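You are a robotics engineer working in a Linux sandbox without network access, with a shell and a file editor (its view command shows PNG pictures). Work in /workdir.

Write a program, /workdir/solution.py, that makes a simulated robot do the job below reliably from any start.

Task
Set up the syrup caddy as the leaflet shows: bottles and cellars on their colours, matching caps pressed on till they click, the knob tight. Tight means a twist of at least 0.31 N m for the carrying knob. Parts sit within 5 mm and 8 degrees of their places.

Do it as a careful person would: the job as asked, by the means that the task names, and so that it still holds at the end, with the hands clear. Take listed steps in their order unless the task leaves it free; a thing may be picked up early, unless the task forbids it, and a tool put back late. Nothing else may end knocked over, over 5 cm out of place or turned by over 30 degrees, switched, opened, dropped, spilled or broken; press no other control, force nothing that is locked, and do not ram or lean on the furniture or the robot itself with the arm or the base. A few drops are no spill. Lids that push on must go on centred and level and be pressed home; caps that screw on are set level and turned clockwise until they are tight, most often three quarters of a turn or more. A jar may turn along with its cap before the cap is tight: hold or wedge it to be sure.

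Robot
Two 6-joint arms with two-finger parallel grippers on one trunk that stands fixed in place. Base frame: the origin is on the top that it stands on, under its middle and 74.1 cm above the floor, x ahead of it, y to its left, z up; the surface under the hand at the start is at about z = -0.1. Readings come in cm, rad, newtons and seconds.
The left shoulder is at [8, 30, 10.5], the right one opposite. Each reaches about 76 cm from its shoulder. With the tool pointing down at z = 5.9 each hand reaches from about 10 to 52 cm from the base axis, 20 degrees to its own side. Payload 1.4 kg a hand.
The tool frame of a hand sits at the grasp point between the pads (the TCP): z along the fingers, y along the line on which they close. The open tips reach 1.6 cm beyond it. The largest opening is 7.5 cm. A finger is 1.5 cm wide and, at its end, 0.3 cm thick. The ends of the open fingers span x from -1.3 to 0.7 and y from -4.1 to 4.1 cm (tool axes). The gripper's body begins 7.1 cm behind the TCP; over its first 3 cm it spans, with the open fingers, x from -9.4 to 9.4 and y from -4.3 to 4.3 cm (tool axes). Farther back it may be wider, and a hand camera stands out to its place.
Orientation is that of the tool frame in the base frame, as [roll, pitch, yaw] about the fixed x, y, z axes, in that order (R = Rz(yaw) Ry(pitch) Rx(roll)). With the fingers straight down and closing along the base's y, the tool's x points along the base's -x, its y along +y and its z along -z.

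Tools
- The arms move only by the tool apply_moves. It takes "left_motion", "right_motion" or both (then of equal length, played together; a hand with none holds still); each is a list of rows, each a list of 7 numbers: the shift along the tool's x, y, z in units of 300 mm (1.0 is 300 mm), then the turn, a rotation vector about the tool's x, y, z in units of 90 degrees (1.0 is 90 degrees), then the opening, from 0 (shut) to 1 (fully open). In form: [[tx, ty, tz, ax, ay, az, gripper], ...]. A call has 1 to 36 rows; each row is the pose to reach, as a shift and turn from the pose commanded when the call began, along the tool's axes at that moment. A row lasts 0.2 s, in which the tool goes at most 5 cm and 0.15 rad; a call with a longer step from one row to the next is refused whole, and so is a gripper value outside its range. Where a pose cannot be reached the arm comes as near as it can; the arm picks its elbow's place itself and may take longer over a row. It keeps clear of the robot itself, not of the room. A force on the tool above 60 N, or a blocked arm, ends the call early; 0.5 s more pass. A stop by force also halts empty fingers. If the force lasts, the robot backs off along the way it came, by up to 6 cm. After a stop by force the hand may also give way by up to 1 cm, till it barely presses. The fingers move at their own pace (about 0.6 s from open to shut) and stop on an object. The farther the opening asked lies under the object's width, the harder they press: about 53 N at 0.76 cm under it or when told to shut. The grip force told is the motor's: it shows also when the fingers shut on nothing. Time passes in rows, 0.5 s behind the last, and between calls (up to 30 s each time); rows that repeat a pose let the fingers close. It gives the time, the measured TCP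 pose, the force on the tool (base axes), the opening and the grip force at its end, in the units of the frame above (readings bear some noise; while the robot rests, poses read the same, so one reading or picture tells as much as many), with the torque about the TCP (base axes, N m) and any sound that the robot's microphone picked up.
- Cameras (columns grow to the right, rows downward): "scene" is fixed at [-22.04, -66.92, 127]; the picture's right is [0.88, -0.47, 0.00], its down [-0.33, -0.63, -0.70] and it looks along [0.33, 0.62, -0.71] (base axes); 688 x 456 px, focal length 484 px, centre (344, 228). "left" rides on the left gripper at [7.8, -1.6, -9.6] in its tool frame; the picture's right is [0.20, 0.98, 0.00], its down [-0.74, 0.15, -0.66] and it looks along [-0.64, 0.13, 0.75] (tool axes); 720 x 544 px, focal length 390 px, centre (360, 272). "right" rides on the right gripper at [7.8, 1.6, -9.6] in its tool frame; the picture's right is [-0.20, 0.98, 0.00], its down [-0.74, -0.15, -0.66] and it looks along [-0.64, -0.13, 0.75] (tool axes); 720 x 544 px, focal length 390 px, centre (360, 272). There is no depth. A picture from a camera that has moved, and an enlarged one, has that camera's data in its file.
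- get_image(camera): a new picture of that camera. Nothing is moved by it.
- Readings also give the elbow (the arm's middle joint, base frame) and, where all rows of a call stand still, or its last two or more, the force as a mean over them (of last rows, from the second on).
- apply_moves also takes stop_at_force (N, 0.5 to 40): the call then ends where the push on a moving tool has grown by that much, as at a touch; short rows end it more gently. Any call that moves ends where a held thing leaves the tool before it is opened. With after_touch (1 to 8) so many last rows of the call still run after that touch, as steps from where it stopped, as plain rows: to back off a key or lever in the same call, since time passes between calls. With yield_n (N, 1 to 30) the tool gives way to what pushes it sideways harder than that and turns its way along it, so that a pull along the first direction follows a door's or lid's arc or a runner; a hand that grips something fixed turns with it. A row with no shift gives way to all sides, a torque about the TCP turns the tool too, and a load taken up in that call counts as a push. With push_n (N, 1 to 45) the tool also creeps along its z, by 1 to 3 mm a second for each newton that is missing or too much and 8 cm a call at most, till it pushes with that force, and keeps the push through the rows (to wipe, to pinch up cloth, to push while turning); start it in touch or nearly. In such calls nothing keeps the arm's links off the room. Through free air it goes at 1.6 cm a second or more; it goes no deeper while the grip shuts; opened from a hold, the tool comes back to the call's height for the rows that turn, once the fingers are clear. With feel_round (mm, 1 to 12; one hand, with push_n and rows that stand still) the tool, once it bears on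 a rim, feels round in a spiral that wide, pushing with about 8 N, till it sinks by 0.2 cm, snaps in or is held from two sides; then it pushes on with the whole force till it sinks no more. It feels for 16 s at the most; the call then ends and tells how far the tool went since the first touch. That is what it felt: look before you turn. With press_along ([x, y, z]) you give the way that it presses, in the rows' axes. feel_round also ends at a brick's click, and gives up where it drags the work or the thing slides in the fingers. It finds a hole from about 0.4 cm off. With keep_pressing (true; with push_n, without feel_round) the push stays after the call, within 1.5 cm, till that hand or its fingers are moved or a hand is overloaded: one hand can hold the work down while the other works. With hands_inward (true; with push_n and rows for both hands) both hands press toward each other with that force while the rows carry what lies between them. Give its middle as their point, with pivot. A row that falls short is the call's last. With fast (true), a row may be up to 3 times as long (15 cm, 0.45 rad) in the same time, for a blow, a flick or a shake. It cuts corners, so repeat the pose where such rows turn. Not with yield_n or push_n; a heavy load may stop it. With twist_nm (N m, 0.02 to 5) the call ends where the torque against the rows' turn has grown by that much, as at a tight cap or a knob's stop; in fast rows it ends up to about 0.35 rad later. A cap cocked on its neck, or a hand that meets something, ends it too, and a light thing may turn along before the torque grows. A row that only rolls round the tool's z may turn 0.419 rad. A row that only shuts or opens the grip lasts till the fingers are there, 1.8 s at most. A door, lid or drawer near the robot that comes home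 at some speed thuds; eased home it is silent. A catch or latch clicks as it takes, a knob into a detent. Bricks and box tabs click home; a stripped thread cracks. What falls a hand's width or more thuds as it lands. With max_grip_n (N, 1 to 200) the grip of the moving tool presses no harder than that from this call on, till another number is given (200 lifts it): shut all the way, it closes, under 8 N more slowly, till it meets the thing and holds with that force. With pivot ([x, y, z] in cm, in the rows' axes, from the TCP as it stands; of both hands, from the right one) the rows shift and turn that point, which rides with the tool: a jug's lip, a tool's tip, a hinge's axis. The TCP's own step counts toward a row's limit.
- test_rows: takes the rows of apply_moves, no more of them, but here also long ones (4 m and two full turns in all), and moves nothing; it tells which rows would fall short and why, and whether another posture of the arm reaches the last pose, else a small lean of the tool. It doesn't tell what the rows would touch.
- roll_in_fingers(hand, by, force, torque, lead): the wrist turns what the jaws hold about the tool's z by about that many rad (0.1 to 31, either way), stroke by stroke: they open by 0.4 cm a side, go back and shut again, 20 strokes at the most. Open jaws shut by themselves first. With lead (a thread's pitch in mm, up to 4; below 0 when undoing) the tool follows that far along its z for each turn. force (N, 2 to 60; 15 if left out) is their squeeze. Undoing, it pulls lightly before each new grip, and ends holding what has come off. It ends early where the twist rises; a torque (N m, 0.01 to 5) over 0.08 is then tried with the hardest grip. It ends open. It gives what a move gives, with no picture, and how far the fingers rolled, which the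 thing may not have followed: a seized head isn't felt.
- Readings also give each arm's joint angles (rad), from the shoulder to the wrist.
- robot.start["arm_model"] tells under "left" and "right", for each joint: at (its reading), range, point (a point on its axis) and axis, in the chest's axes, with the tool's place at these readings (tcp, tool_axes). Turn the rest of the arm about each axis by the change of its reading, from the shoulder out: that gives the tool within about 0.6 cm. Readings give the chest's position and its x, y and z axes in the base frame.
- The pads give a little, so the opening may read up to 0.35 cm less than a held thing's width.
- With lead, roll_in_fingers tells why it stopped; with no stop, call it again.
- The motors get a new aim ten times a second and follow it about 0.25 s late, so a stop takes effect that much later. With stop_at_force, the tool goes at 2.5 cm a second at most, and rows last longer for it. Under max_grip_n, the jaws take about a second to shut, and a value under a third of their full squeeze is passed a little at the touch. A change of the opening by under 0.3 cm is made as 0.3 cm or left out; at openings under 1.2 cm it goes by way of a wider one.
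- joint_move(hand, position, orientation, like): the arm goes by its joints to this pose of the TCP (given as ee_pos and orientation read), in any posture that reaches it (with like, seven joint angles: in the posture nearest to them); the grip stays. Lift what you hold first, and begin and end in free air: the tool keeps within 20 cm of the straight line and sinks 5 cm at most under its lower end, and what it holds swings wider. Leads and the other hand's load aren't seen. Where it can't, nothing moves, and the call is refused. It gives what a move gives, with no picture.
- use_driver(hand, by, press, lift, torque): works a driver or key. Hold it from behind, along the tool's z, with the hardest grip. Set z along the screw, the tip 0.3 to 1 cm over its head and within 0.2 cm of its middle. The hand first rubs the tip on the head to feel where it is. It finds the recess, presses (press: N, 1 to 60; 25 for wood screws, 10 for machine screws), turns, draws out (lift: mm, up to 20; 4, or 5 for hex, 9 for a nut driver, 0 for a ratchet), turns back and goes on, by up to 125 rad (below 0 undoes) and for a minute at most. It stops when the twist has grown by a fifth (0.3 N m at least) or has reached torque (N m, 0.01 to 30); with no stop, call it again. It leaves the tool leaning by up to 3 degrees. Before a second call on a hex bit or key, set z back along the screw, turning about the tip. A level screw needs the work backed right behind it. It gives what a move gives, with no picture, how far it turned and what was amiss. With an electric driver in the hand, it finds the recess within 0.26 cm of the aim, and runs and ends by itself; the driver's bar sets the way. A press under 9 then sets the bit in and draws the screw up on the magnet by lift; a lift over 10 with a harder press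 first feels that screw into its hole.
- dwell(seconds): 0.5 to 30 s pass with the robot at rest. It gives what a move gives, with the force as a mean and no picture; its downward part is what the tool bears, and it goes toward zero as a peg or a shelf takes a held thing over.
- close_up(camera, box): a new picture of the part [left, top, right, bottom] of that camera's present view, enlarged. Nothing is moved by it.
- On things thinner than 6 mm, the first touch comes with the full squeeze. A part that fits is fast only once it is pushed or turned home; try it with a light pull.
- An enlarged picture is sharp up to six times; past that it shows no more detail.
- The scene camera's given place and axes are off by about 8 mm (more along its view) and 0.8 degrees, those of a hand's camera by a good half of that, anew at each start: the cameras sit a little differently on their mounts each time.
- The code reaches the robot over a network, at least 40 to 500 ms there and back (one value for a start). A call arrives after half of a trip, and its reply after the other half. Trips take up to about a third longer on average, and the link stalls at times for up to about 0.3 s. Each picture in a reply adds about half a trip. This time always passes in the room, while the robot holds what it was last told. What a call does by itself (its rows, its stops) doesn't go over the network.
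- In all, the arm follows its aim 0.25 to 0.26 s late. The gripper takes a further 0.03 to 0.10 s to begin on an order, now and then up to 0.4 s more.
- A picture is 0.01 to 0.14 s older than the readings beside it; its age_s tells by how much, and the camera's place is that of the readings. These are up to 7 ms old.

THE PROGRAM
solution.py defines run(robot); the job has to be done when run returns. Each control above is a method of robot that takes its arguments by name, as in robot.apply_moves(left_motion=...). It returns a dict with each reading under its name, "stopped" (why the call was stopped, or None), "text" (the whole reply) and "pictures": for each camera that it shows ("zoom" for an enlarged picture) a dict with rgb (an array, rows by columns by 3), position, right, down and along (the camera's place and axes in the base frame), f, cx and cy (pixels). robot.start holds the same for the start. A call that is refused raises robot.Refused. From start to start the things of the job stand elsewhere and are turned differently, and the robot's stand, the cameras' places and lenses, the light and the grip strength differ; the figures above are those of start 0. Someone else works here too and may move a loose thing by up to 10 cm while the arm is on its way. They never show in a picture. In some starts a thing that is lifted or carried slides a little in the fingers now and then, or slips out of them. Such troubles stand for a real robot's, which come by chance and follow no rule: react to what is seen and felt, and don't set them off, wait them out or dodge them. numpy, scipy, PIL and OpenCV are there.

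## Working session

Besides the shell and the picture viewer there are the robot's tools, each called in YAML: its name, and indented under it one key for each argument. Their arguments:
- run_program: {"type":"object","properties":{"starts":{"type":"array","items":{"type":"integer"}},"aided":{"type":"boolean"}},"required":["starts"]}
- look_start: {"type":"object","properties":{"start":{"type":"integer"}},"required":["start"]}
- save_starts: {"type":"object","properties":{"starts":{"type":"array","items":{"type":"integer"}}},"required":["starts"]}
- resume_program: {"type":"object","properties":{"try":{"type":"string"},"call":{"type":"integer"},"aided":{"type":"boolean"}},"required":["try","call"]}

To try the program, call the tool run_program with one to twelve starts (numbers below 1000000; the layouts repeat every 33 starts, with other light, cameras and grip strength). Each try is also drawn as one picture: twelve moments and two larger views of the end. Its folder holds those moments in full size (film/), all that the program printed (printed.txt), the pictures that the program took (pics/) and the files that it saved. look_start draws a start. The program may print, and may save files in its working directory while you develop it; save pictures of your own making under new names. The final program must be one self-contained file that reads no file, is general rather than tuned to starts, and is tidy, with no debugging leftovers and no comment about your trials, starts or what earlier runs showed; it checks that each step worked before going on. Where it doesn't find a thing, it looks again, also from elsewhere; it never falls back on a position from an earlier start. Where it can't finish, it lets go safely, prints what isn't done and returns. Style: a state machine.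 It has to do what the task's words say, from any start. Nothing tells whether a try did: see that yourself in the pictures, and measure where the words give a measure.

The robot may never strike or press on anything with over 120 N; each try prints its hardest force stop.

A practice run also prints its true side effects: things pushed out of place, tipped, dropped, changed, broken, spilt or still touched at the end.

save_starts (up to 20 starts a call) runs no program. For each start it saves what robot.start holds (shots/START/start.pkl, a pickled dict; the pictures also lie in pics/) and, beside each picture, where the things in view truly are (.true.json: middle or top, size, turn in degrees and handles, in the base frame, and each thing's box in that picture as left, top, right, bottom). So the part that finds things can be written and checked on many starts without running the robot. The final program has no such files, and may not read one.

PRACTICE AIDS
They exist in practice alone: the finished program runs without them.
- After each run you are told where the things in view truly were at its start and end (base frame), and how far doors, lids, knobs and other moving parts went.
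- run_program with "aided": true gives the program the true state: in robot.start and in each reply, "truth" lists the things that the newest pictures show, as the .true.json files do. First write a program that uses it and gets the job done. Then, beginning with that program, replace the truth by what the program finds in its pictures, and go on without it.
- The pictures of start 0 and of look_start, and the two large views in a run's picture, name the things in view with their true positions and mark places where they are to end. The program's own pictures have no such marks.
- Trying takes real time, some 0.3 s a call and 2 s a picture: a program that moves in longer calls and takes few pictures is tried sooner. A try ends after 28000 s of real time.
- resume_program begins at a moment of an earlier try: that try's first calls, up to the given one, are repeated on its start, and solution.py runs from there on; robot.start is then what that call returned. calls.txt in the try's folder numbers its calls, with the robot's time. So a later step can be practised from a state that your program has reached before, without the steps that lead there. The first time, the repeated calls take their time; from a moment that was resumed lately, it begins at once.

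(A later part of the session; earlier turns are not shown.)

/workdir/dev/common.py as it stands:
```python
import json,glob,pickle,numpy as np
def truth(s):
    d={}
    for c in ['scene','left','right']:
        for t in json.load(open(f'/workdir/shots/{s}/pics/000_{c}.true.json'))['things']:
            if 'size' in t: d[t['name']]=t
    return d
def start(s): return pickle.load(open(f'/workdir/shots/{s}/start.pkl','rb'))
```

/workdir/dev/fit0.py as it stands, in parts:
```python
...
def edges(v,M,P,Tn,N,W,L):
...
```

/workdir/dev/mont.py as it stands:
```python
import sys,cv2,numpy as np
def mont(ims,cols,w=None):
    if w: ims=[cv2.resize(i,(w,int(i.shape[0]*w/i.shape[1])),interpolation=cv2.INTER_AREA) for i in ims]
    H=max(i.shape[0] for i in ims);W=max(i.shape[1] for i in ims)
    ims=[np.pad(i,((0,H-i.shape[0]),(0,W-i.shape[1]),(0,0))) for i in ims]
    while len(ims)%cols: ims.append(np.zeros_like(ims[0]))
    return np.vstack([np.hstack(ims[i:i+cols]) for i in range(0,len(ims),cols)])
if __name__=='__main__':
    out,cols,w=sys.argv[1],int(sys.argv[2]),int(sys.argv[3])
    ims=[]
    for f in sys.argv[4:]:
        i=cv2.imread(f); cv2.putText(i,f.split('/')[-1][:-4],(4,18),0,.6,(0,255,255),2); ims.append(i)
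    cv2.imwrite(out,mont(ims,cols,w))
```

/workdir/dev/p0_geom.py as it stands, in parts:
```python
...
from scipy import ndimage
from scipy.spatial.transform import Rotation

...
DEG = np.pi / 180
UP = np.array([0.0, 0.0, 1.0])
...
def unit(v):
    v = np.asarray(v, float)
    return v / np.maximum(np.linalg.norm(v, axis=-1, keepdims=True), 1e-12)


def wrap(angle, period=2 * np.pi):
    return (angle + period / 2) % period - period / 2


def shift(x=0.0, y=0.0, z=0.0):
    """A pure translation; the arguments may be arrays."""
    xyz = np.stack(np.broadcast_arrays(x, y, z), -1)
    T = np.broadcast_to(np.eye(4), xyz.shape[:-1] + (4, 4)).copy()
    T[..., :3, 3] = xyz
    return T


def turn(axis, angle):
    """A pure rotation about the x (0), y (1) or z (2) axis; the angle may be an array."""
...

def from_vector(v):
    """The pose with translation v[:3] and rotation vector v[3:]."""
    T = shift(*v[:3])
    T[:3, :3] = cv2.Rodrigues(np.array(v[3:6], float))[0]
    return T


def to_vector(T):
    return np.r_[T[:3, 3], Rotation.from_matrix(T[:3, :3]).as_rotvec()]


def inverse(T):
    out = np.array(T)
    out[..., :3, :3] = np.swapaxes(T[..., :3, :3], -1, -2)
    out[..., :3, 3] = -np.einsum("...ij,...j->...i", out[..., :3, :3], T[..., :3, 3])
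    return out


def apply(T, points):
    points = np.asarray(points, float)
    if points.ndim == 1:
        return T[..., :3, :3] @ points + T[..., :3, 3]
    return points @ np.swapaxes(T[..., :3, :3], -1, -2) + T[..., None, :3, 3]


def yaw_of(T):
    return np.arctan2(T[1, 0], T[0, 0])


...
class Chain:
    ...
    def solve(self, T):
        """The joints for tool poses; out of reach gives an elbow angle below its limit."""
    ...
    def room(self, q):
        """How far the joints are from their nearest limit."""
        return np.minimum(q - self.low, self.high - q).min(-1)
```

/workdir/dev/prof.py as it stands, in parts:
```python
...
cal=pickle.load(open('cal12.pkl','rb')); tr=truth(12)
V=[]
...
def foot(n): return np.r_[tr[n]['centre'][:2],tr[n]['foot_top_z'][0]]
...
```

View /workdir/pics/m.png

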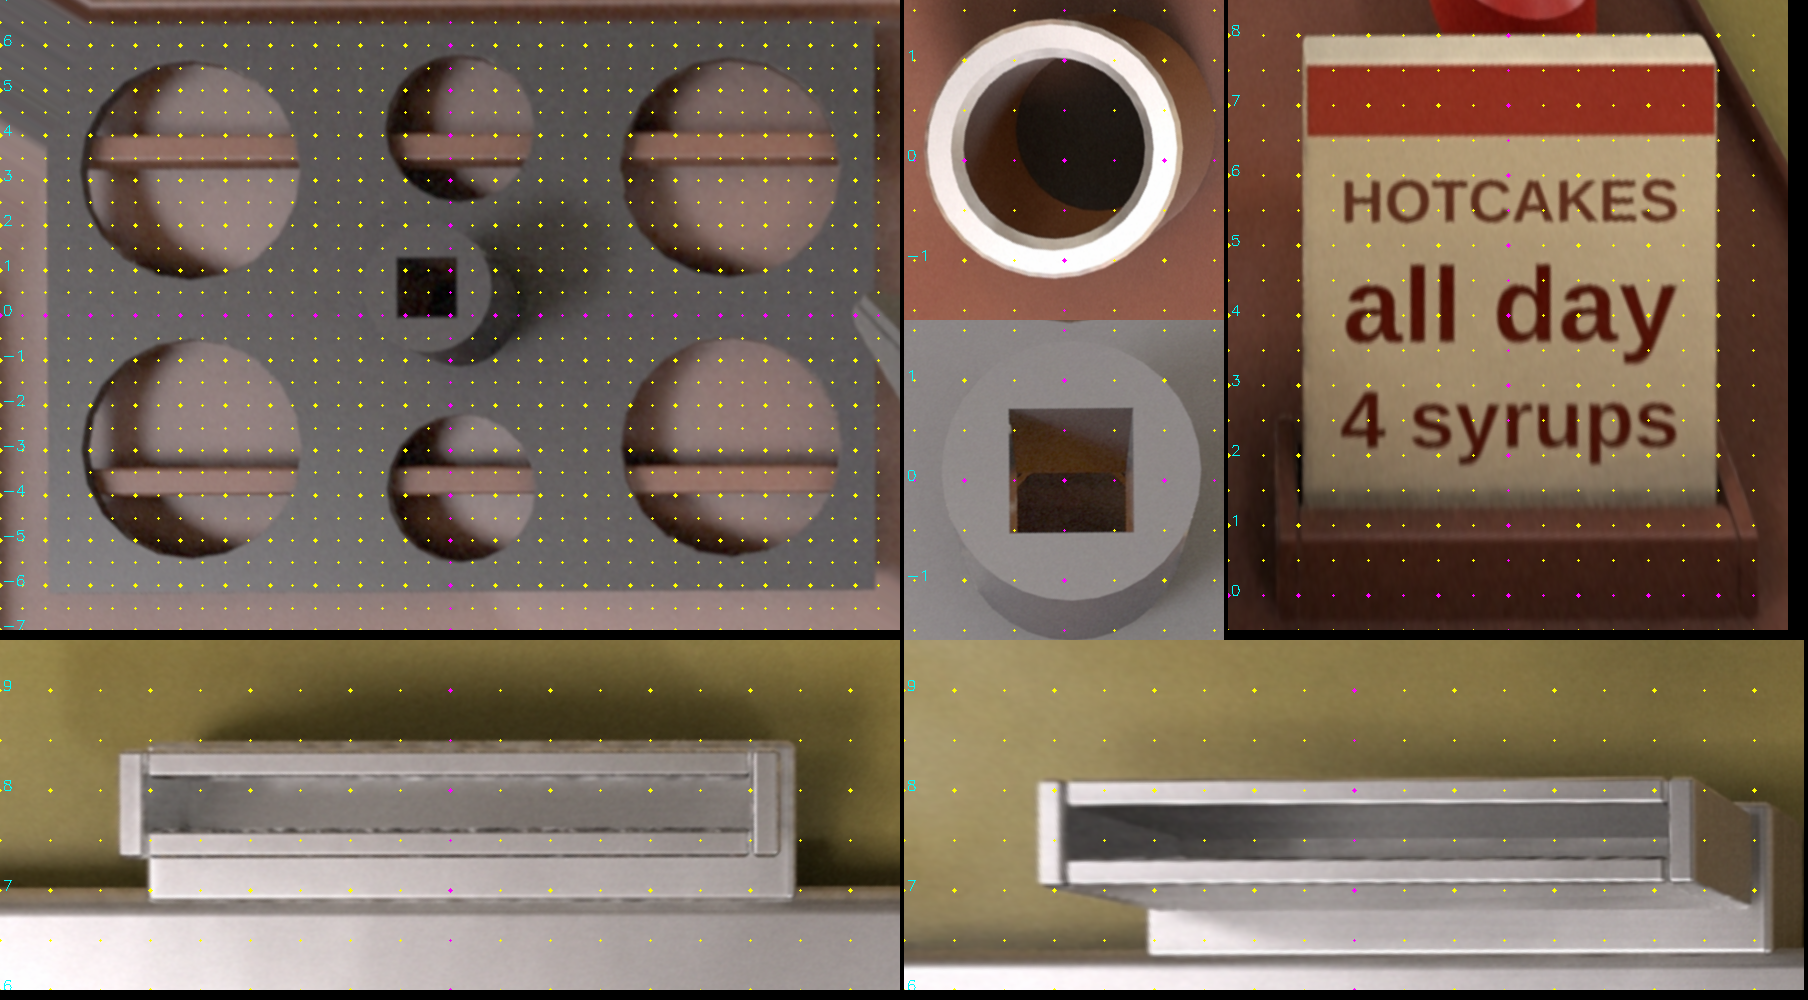

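```bash
cd /workdir/dev; sed -i 's/^from scipy.spatial.transform import Rotation/from scipy.spatial import ConvexHull\nfrom scipy.spatial.transform import Rotation/' p0_geom.py
python3 - <<'E'
s=open('p0_geom.py').read()
s=s.replace('''def yaw_of(T):''','''def adjoint(T):
    """Carries a small motion (shift, turn) from the frame T into its parent frame."""
    R, out = T[:3, :3], np.zeros((6, 6))
    out[:3, :3] = out[3:, 3:] = R
    out[:3, 3:] = np.cross(T[:3, 3], R.T).T
    return out


def spread(shifts, turns_in_degrees):
    """The covariance of a pose that is uncertain by so much along and about its axes."""
    return np.diag(np.r_[np.broadcast_to(shifts, 3), np.broadcast_to(turns_in_degrees, 3) * DEG] ** 2)


def lean_of(T):
    return np.arccos(np.clip(T[2, 2], -1, 1))


def yaw_of(T):''')
s=s.replace('''def from_vector(v):
    """The pose with translation v[:3] and rotation vector v[3:]."""
    T = shift(*v[:3])
    T[:3, :3] = cv2.Rodrigues(np.array(v[3:6], float))[0]
    return T


def to_vector(T):
    return np.r_[T[:3, 3], Rotation.from_matrix(T[:3, :3]).as_rotvec()]
''','''def from_vector(v):
    """The poses with translation v[:3] and rotation vector v[3:]."""
    v = np.array(v, float)
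    T = shift(v[..., 0], v[..., 1], v[..., 2])
    T[..., :3, :3] = Rotation.from_rotvec(v[..., 3:6]).as_matrix()
    return T


def to_vector(T):
    return np.concatenate([T[..., :3, 3], Rotation.from_matrix(T[..., :3, :3]).as_rotvec()], -1)
''')
open('p0_geom.py','w').write(s)
E
cat > p1_shapes.py <<'E'
from p0_geom import *  # DEV


# ------------------------------------------------------------------ shapes

# How the colour changes across an edge, from outside a painted face to inside it.
TINT = {None: (0, 0, 0), "red": (0.9, -0.7, -0.3), "green": (-1.0, 0.8, 0.2), "blue": (-0.7, -0.3, 1.0),
        "yellow": (0.55, 0.45, -1.0), "black": (-0.58, -0.58, -0.58), "white": (0.58, 0.58, 0.58)}
# Hue, its tolerance and the least saturation of the paints.
PAINT = {"red": (358, 17, 0.5), "yellow": (48, 13, 0.55), "green": (143, 35, 0.3), "blue": (222, 20, 0.4)}

BASE_HEIGHT = 1.2       # the caddy's frame is at the foot of its post, on top of its base
POST_TOP, POST_SHOULDER = 13.3, 11.8
SLOT_Y, SLOT_TOP = 7.8, 1.6
PLATE_THICKNESS = 0.3
TRAY_FLOOR, TRAY_RIBS = 0.4, 1.3
SPOTS = {"blue": (-6.0, 3.1), "green": (6.0, 3.1), "yellow": (-6.0, -3.1), "red": (6.0, -3.1),
         "black": (0.0, 4.0), "white": (0.0, -4.0)}


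def circle(n):
    angle = (np.arange(n) + 0.5) * 2 * np.pi / n
    return np.stack([np.cos(angle), np.sin(angle), np.zeros(n)], 1)


class Solid:
    """A convex body; round holes along z let the sight through."""

    def __init__(self, corners, holes=()):
        self.corners = np.array(corners, float)
        self.planes = np.unique(ConvexHull(self.corners).equations.round(5), axis=0)
        self.holes = holes

    @classmethod
    def box(cls, xs, ys, zs, holes=()):
        return cls(list(itertools.product(xs, ys, zs)), holes)

    @classmethod
    def lathe(cls, *profile):
        return cls(np.vstack([circle(12) * r + UP * z for r, z in profile]))

    def distance(self, points):
        return (points @ self.planes[:, :3].T + self.planes[:, 3]).max(-1)

    def hides(self, eye, points, grow):
        """Whether the body, grown by so much, lies between the eye and each point."""
        start = points @ self.planes[:, :3].T + self.planes[:, 3] - grow
        rate = (eye - points) @ self.planes[:, :3].T
        cross = -start / np.where(np.abs(rate) < 1e-9, 1e-9, rate)
        enter = np.where(rate < -1e-9, cross, 0.0).max(1)
        leave = np.where(rate >= -1e-9, cross, 1.0).min(1)
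        hidden = enter < leave
        for x, y, radius in self.holes:
            ends = [points + t[:, None] * (eye - points) for t in (enter, np.maximum(enter, leave))]
            hidden &= np.maximum(*[np.hypot(p[:, 0] - x, p[:, 1] - y) for p in ends]) > radius - grow
        return hidden


class Shape:
    """What a thing looks like (its edges and painted faces) and the room it takes."""

    def __init__(self, *solids, symmetry=0.0):
        self.solids, self.symmetry = solids, symmetry
        corners = np.vstack([solid.corners for solid in solids])
        self.low, self.high = corners.min(0), corners.max(0)
        self.middle = (self.low + self.high) / 2
        self.reach = np.linalg.norm(corners - self.middle, axis=1).max()
        self.edges, self.flanks, self.faces, self.marks = [], [], [], []

    def add_edge(self, points, along, outward, tint, facing, wall):
        """An edge. facing 1 or -1 keeps its near or far part; where a wall below it shows, its foot counts."""
        size = np.ones((len(points), 1))
        self.edges.append(np.hstack([points, along * size, outward * size, TINT[tint] * size,
                                     facing * size, wall * size]))

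    def ring(self, r, z, tint=None, at=(0, 0), outward=(1, 0), facing=0, wall=0.0, n=36, mark=False):
        radial = circle(n)
        self.add_edge(np.r_[at, z] + r * radial, np.cross(UP, radial),
                      outward[0] * radial + outward[1] * UP, tint, facing, wall)
        if mark:
            self.marks.append((r, z))
        return self

    def line(self, a, b, outward, tint=None, facing=0, wall=0.0, n=8):
        steps = (np.arange(n)[:, None] + 1.0) / (n + 1)
        along = np.subtract(b, a)
        self.add_edge(a + steps * along, unit(along), np.array(outward), tint, facing, wall)
        return self

    def frame(self, half_x, half_y, z, tint=None, y=0.0, wall=0.0, n=(8, 8)):
        for s in (-1, 1):
            self.line((-half_x, y + s * half_y, z), (half_x, y + s * half_y, z), (0, s, 0), tint, wall=wall, n=n[0])
            self.line((s * half_x, y - half_y, z), (s * half_x, y + half_y, z), (s, 0, 0), tint, wall=wall, n=n[1])
        return self

    def flank(self, r0, z0, r1, z1, tint=None, n=6):
        """The two outlines of a cone or cylinder."""
        steps = (np.arange(n) + 0.5) / n
        self.flanks.append((r0 + steps * (r1 - r0), z0 + steps * (z1 - z0), (r1 - r0) / (z1 - z0), tint))
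        return self

    def face(self, paint, r, z, at=(0, 0)):
        self.faces.append((paint, np.r_[at, z] + r * circle(12)))
        return self

    def outline(self, eye):
        """Points on the edges as seen from the eye, with their direction, outward normal and tint."""
        rows = np.vstack(self.edges)
        level = np.cross(rows[:, 3:6], UP)
        level *= np.where((level * rows[:, 6:9]).sum(1) < -1e-6, -1, 1)[:, None]
        near = np.sign(((eye - rows[:, :3]) * level).sum(1))
        rows[:, 2] -= rows[:, 13] * (near > 0)
        rows = [rows[rows[:, 12] * near >= 0, :12]]
        away, bearing = np.hypot(eye[0], eye[1]), np.arctan2(eye[1], eye[0])
        for r, z, slope, tint in self.flanks:
            cosine = (r[0] + slope * (eye[2] - z[0])) / max(away, 1e-6)
            for side in (-1, 1) if abs(cosine) < 0.9 else ():
                radial = turn(2, bearing + side * np.arccos(cosine))[:3, 0]
                rest = np.r_[unit(slope * radial + UP), unit(radial - slope * UP), TINT[tint]]
                rows.append(np.hstack([np.outer(r, radial) + np.outer(z, UP), np.tile(rest, (len(r), 1))]))
        return np.vstack(rows)

    def hides(self, eye, points, grow):
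        rays, to_middle = unit(points - eye), self.middle - eye
        close = np.linalg.norm(np.cross(rays, to_middle), axis=1) < self.reach + 0.5
        hidden = np.zeros(len(points), bool)
        if close.any():
            hidden[close] = np.any([solid.hides(eye, points[close], grow) for solid in self.solids], 0)
        return hidden

    def skin(self):
        """Points over the surface, to test a carried thing against the room."""
        points = []
        for solid in self.solids:
            c = solid.corners
            apart = np.linalg.norm(c[:, None] - c[None], axis=2)
            for i, j in zip(*np.nonzero(np.triu(apart > 1.9))):
                if (np.abs(c[i] - c[j]) > 0.01).sum() == 1:
                    points.append(np.linspace(c[i], c[j], int(apart[i, j] / 1.5) + 2)[1:-1])
            points.append(c)
            for x, y, radius in solid.holes:
                points.append(np.r_[x, y, c[:, 2].min()] + circle(6) * radius * 0.8)
        return np.vstack(points)


def caddy_shape():
    shape = Shape(Solid.box((-9.5, 9.5), (-6.7, 6.7), (-BASE_HEIGHT, 0)),
                  Solid.box((-0.6, 0.6), (-0.6, 0.6), (0, POST_SHOULDER)),
                  Solid.lathe((0.4, POST_SHOULDER), (0.4, POST_TOP)),
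                  Solid.box((-3.35, 3.35), (SLOT_Y - 0.53, SLOT_Y + 0.53), (-BASE_HEIGHT, SLOT_TOP)),
                  symmetry=2 * np.pi)
    for colour, at in SPOTS.items():
        shape.ring(2.185 if colour in PAINT else 1.425, 0, colour, at, n=40 if colour in PAINT else 28)
        if colour in PAINT:
            shape.face(colour, 1.5, 0, at)
    return shape


def spacer_shape(height):
    shape = Shape(Solid.lathe((1.3, 0), (1.3, height)))
    shape.ring(1.27, height, "white", mark=True).ring(0.92, height - 0.1, "black", mark=True)
    return shape.flank(1.3, 0.1, 1.3, height - 0.1, n=int(2 * height) + 1).ring(1.3, 0.03, facing=1)


def plate_shape():
    top = PLATE_THICKNESS
    holes = [(*at, 2.42 if colour in PAINT else 1.62) for colour, at in SPOTS.items()]
    shape = Shape(Solid.box((-9.2, 9.2), (-6.3, 6.3), (0, top), holes), Solid.lathe((1.3, top), (1.3, 3.2)),
                  symmetry=np.pi)
    for x, y, r in holes:
        shape.ring(r, top, "black", (x, y), outward=(-1, 0), wall=top, n=32 if r > 2 else 24)
    return shape.frame(9.2, 6.3, top, "black", wall=top, n=(20, 14)).frame(0.63, 0.63, 3.2, "black", n=(4, 4))


def cellar_shape():
    shape = Shape(Solid.lathe((1.5, 0), (1.5, 5.55)), Solid.lathe((1.35, 5.55), (1.35, 6.7), (0.78, 7.4)))
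    shape.ring(0.78, 7.4, n=24, mark=True).ring(1.35, 6.7, mark=True).ring(1.35, 5.55, facing=1)
    shape.ring(1.5, 5.55, mark=True).flank(1.35, 5.6, 1.35, 6.7, n=3)
    return shape.flank(1.5, 0.2, 1.5, 5.5, n=12).ring(1.5, 0.03, facing=1, n=24)


def knob_shape():
    shape = Shape(Solid.lathe((1.3, 0), (1.3, 1.75)), Solid.lathe((1.8, 1.75), (1.8, 3.35), (1.3, 3.9)))
    shape.ring(1.3, 3.9, mark=True).ring(1.8, 3.35, facing=1).ring(1.8, 3.35, "red", facing=-1, mark=True)
    shape.ring(1.8, 1.75, facing=1).ring(1.3, 0, "red", facing=1)
    shape.flank(1.8, 1.75, 1.8, 3.35, "red").flank(1.3, 0, 1.3, 1.75, "red").flank(1.8, 3.35, 1.3, 3.9, "red", n=2)
    return shape.face("red", 0.9, 3.9).face("red", 1.82, 2.6)


def bottle_shape(colour):
    shape = Shape(Solid.lathe((2.3, 0), (2.3, 6.8), (1.42, 8.1)), Solid.lathe((1.45, 8.1), (1.45, 9.6)))
    shape.ring(2.33, 6.55, colour, outward=(0.01, 1), facing=1, n=56)
    shape.ring(2.33, 3.15, colour, outward=(0.01, -1), facing=1, n=56)
    shape.flank(2.33, 3.15, 2.33, 6.55, colour, n=10).ring(1.45, 9.55, mark=True).flank(1.42, 8.2, 1.42, 9.4, n=3)
    return shape.face(colour, 2.34, 3.6).face(colour, 2.34, 6.1)


def cap_shape(colour):
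    shape = Shape(Solid.lathe((1.92, 0), (1.92, 1.55), (0.56, 1.95)), Solid.lathe((0.56, 1.95), (0.3, 3.3)))
    shape.ring(1.9, 1.55, facing=1, n=48).ring(1.9, 1.55, colour, facing=-1, n=48, mark=True)
    shape.ring(1.9, 0, colour, facing=1, n=48).ring(0.3, 3.3, n=12)
    shape.flank(1.93, 0.1, 1.93, 1.5, colour, n=4).flank(0.56, 1.95, 0.3, 3.3, n=4)
    return shape.face(colour, 1.4, 1.75).face(colour, 1.94, 0.8)


def sign_shape():
    shape = Shape(Solid.box((-3, 3), (-0.2, 0.2), (0, 7.5)), symmetry=np.pi)
    for s in (-1, 1):
        y = 0.2 * s
        shape.line((-3, y, 7.5), (3, y, 7.5), (0, s, 0), "white", n=14)
        shape.line((3 * s, -0.2, 7.5), (3 * s, 0.2, 7.5), (s, 0, 0), "white", n=2)
        shape.line((-3, y, 6.5), (3, y, 6.5), (0, 0.01 * s, 1), "white", facing=1, n=14)
        shape.faces.append(("red", np.linspace((-2.5, 1.1 * y, 7), (2.5, 1.1 * y, 7), 8)))
    return shape


# The outline of a finger in the tool frame: x, z and its thickness there.
FINGER = ((0.5, 1.6, 0.3), (-0.8, 1.6, 0.3), (0.9, -1.5, 1.0), (-3.9, -1.5, 0.6), (1.3, -5.8, 2.5), (-7.5, -5.0, 2.0))


def hand_shape(opening):
    """The fingers and the gripper's body, as they hide things from the hand's camera."""
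    solids = [Solid.box((-9.4, 1.0), (-4.3, 4.3), (-9.0, -7.1))]
    for s in (-1, 1):
        inner = s * opening / 2
        solids.append(Solid([(x, inner + s * t, z) for x, z, thick in FINGER for t in (0, thick)]))
        solids.append(Solid.box((-9.5, 1.3), (inner, inner + s * 2.5), (-7.1, -5.0)))
    return Shape(*solids)
E
cat > p2_vision.py <<'E'
from p1_shapes import *  # DEV


# ------------------------------------------------------------------ vision

def camera_pose(picture):
    T = shift(*picture["position"])
    u, _, vt = np.linalg.svd(np.array([picture[axis] for axis in ("right", "down", "along")]).T)
    T[:3, :3] = u @ vt
    return T


class Fit:
    """A shape's pose in a camera's frame, and how well the picture bears it out."""

    def __init__(self, pose, seen=0, matched=0, paint=1.0, rows=None):
        self.pose, self.seen, self.matched, self.paint, self.rows = pose, seen, matched, paint, rows
        self.quality = matched / max(seen, 1) * min(1.0, paint / 0.6)


class View:
    """A picture, and the fitting of shapes to its edges. Poses here are in the camera's frame."""

    def __init__(self, picture):
        self.rgb = picture["rgb"]
        self.f, self.centre = picture["f"], np.array([picture["cx"], picture["cy"]]) - 0.5
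        self.size = np.array(self.rgb.shape[1::-1])
        self.layers = {}

    def layer(self, blur):
        if blur not in self.layers:
            self.layers[blur] = cv2.GaussianBlur(self.rgb.astype(np.float32), (0, 0), blur)
        return self.layers[blur]

    def project(self, points):
        return points[..., :2] / np.maximum(points[..., 2:], 0.1) * self.f + self.centre

    def inside(self, uv, border=3):
        return ((uv > border) & (uv < self.size - 1 - border)).all(-1)

    def sample(self, uv, blur=0.8):
        flat = uv.reshape(-1, uv.shape[-2], 2).astype(np.float32)
        colours = cv2.remap(self.layer(blur), flat, None, cv2.INTER_LINEAR, borderMode=cv2.BORDER_REPLICATE)
        return colours.reshape(uv.shape[:-1] + (3,))

    def visible(self, points, blockers, own=None):
        """Which of these points show; own is the (shape, pose) that they lie on."""
        clear = self.inside(self.project(points)) & (points[:, 2] > 2)
        for shape, pose, grow in list(blockers) + ([(*own, -0.06)] if own else []):
            if clear.any():
                local = inverse(pose)
                clear[clear] = ~shape.hides(local[:3, 3], apply(local, points[clear]), grow)
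        return clear

    def outline(self, shape, pose, blockers):
        rows = shape.outline(inverse(pose)[:3, 3])
        return rows[self.visible(apply(pose, rows[:, :3]), blockers, (shape, pose))]

    def trace(self, rows, pose):
        """The edge points in the picture, with their directions along and across."""
        uv = self.project(apply(pose, rows[:, :3]))
        along = unit(self.project(apply(pose, rows[:, :3] + 0.01 * rows[:, 3:6])) - uv)
        across = along[..., ::-1] * (-1, 1)
        outward = self.project(apply(pose, rows[:, :3] + 0.01 * rows[:, 6:9])) - uv
        return uv, along, across * np.where((across * outward).sum(-1) < 0, -1, 1)[..., None]

    @staticmethod
    def contrast(inner, outer, tint):
        step = inner - outer
        return np.where(tint.any(-1), (step * tint).sum(-1), np.sqrt((step * step).sum(-1)))

    def search(self, shape, pose, blockers, offsets, step):
        """The poses among pose @ offsets (about step cm apart) whose edges agree best with the picture."""
        rows = self.outline(shape, pose, blockers)
        if len(rows) < 8:
            return [pose]
        rows = rows[np.linspace(0, len(rows) - 1, min(len(rows), 90)).astype(int)]
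        pixels = step * self.f / np.linalg.norm(apply(pose, shape.middle))
        blur = 0.8 * 2 ** int(np.clip(np.round(np.log2(pixels / 2.0)), 0, 3))
        poses = pose @ offsets
        _, along, across = self.trace(rows, pose)
        uv = self.project(apply(poses, rows[:, :3]))
        inner, outer, ahead, behind = (self.sample(uv + d * blur, blur) for d in (-across, across, along, -along))
        normal, tangent = self.contrast(inner, outer, rows[:, 9:]), np.linalg.norm(ahead - behind, axis=-1)
        floor = 2.0 + 0.03 * (inner + outer).sum(-1) / 3
        score = (np.maximum(normal - 0.7 * tangent, 0) / (np.abs(normal) + floor) * self.inside(uv)).mean(1)
        best = []
        for _ in range(3):
            k = score.argmax()
            best.append(poses[k])
            score[np.abs(uv - uv[k]).max((1, 2)) < 2.2 * pixels] = -1
        return best

    def find_edges(self, rows, pose, reach):
        """The strongest edge within reach pixels of each point."""
        uv, along, across = self.trace(rows, pose)
        steps = np.arange(-reach - 1, reach + 1.1, 0.5)
        line = uv[:, None] + steps[:, None] * across[:, None]
        before, middle, after = (self.sample(line + k * along[:, None]) for k in (-1.2, 0, 1.2))
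        colour = (before + middle + after) / 3
        strength = self.contrast(colour[:, :-2], colour[:, 2:], rows[:, None, 9:])
        steps = steps[1:-1]
        peak = (strength[:, 1:-1] >= strength[:, :-2]) & (strength[:, 1:-1] >= strength[:, 2:])
        k = (np.sqrt(np.maximum(strength[:, 1:-1], 0)) * peak * np.exp(-0.5 * (steps[1:-1] / reach) ** 2)).argmax(1) + 1
        i = np.arange(len(k))
        a, b, c = strength[i, k - 1], strength[i, k], strength[i, k + 1]
        offset = steps[k] + 0.5 * np.clip(0.5 * (a - c) / np.minimum(a - 2 * b + c, -1e-6), -1, 1)
        sideways = np.linalg.norm(after[i, k + 1] - before[i, k + 1], axis=1) / 2.4
        clean = peak[i, k - 1] & (b > 2.5 + 0.02 * colour[i, k + 1].mean(1)) & (b > 1.7 * sideways)
        return uv + offset[:, None] * across, across, clean

    def fit(self, shape, pose, blockers, covariance, expected=None, reach=4.0):
        """Refine a pose on the edges; the covariance tells how far it may lie from the expected one."""
        expected = pose if expected is None else expected
        scale = self.f / np.linalg.norm(apply(pose, shape.middle))
        noise = 0.45 + 0.008 * scale
        prior = np.zeros((7, 7))
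        prior[:6, :6], prior[6, 6] = np.linalg.inv(covariance), (0.5 * noise) ** -2
        swell = 0.0
        for stage, window in enumerate((reach * noise * 1.6, 4.0 * noise, 3.0 * noise)):
            if stage < 2:
                rows = self.outline(shape, pose, blockers)
            if len(rows) < 8:
                return Fit(pose)
            edge, across, clean = self.find_edges(rows, pose, window)
            for _ in range(3):
                points = apply(pose, rows[:, :3])
                miss = ((self.project(points) - edge) * across).sum(1) + swell
                pull = np.c_[across, -(across * points[:, :2]).sum(1) / points[:, 2]] * self.f / points[:, 2:]
                pull = pull @ pose[:3, :3]
                slope = np.c_[pull, np.cross(rows[:, :3], pull), np.ones(len(rows))]
                weight = clean / (1 + (miss / (0.25 * window)) ** 2) / noise ** 2
                state = np.r_[to_vector(inverse(expected) @ pose), swell]
                change = -np.linalg.solve(slope.T @ (weight[:, None] * slope) + prior,
                                          slope.T @ (weight * miss) + prior @ state)
                pose, swell = pose @ from_vector(change[:6]), swell + change[6]
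        miss += slope @ change
        matched = clean & (np.abs(miss) < 1.3 * noise)
        system = np.c_[slope[:, 6], slope[:, :6], miss] * np.sqrt(weight)[:, None]
        system = np.vstack([system, np.r_[1, np.zeros(6), swell] * np.sqrt(prior[6, 6])])
        return Fit(pose, len(rows), matched.sum(), self.painted(shape, pose, blockers),
                   np.linalg.qr(system, mode="r")[1:7, 1:])

    def locate(self, shape, pose, blockers, covariance, offsets, step):
        """Search round a pose, then refine the best candidates."""
        fits = [self.fit(shape, start, blockers, covariance, pose)
                for start in self.search(shape, pose, blockers, offsets, step)]
        most = max(fit.seen for fit in fits)
        return max(fits, key=lambda fit: fit.quality * min(1.0, fit.seen / (0.8 * most + 1)))

    def painted(self, shape, pose, blockers):
        """The share of the shape's painted faces that shows the right colour."""
        hits = []
        for paint, points in shape.faces:
            points = apply(pose, points + 0.01 * UP)
            points = points[self.visible(points, blockers, (shape, pose))]
            if len(points):
                hits.append(has_paint(self.sample(self.project(points)[None]), paint)[0])
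        return np.concatenate(hits).mean() if hits else 1.0


def has_paint(rgb, paint):
    hue, saturation, value = np.moveaxis(cv2.cvtColor(rgb / 255, cv2.COLOR_RGB2HSV), -1, 0)
    middle, tolerance, least = PAINT[paint]
    return (np.abs(wrap(hue - middle, 360)) < tolerance) & (saturation > least) & (value > 0.1)


def grid(step, x=0.0, y=0.0, z=0.0, pitch=0.0, yaw=0.0, lever=5.0, about=(0, 0, 0)):
    """Pose offsets up to these bounds, about step cm apart for points at the lever's distance."""
    axes = [np.arange(-np.floor(bound / size + 0.5), np.floor(bound / size + 0.5) + 1) * size
            for bound, size in zip((x, y, z, 0, pitch, yaw), [step] * 3 + [step / lever] * 3)]
    offsets = from_vector(np.stack(np.meshgrid(*axes), -1).reshape(-1, 6))
    return shift(*about) @ offsets @ inverse(shift(*about))
E
cat > t3.py <<'E'
import prof
from p2_vision import *
from mont import mont
from common import truth
tr=truth(12)
def F(n): return shift(*prof.foot(n))@shift(z=-.2)@turn(2,tr[n]['yaw']*DEG)
W={'apple syrup bottle':bottle_shape('green'),'red pour cap':cap_shape('red'),'blue pour cap':cap_shape('blue'),'yellow pour cap':cap_shape('yellow'),'green pour cap':cap_shape('green'),'small salt cellar':cellar_shape(),'small pepper cellar':cellar_shape(),'short spacer':spacer_shape(2.6),'long spacer':spacer_shape(6.1),'carrying knob':knob_shape(),'hotcake sign':sign_shape(),'guide plate':plate_shape(),'cherry syrup bottle':bottle_shape('red'),'blueberry syrup bottle':bottle_shape('blue')}
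P={n:F(n) for n in W}; W['caddy']=caddy_shape(); P['caddy']=prof.cal['left']['Cd']
def draw(im,v,shape,pose,bl,S=1):
    rows=v.outline(shape,pose,bl)
    if len(rows)==0: return
    e,n,ok=v.find_edges(rows,pose,3); uv=v.trace(rows,pose)[0]; d=np.abs(((uv-e)*n).sum(1))
    for p,o,dd in zip(uv,ok,d): cv2.circle(im,tuple(((p+.5)*S*8).astype(int)),12,(0,255,0) if o and dd<1 else (0,200,255) if o else (255,0,255),-1,cv2.LINE_AA,3)
if __name__=='__main__':
  ims=[]
  for i in (1,2,3,7,10,25,27,31,32,34,37,40):
    o=prof.V[i]; v=View(dict(rgb=o.rgb,f=o.f,cx=o.c[0]+.5,cy=o.c[1]+.5)); Ti=inverse(o.T); im=v.rgb[:,:,::-1].copy(); txt=''
    for n in W:
        bl=[(W[m],Ti@P[m],.15) for m in W if m!=n]
        if len(v.outline(W[n],Ti@P[n],bl))<20: continue
        t=time.time(); f=v.locate(W[n],Ti@P[n],bl,spread(.3,[.5,.5,2]),grid(.06,.45,.45),.06); draw(im,v,W[n],f.pose,bl); txt+=f' {n[:7]} {f.quality:.2f}'
    print(i,txt,'%.2f'%(time.time()-t)); ims.append(im)
  cv2.imwrite('../pics/m.png',mont(ims,4,500))
E
python3 t3.py
```

```text
1  apple s 0.54 red pou 0.81 blue po 0.84 yellow  0.94 green p 0.82 small s 0.62 small p 0.48 0.02
2  apple s 0.59 red pou 0.76 blue po 0.77 green p 0.81 small s 0.53 small p 0.61 cherry  0.48 blueber 0.67 0.03
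3  red pou 0.79 0.04
7  apple s 0.50 blue po 0.86 yellow  0.93 small s 0.62 small p 0.66 0.02
10  yellow  0.84 small p 0.67 0.03
25  short s 0.91 0.03
27  short s 0.73 long sp 0.88 0.02
31  carryin 0.68 guide p 0.30 0.02
32  carryin 0.67 guide p 0.24 0.02
34  long sp 0.86 carryin 0.93 hotcake 1.00 guide p 0.38 0.02
37  guide p 0.52 0.03
40  guide p 0.73 0.02
```

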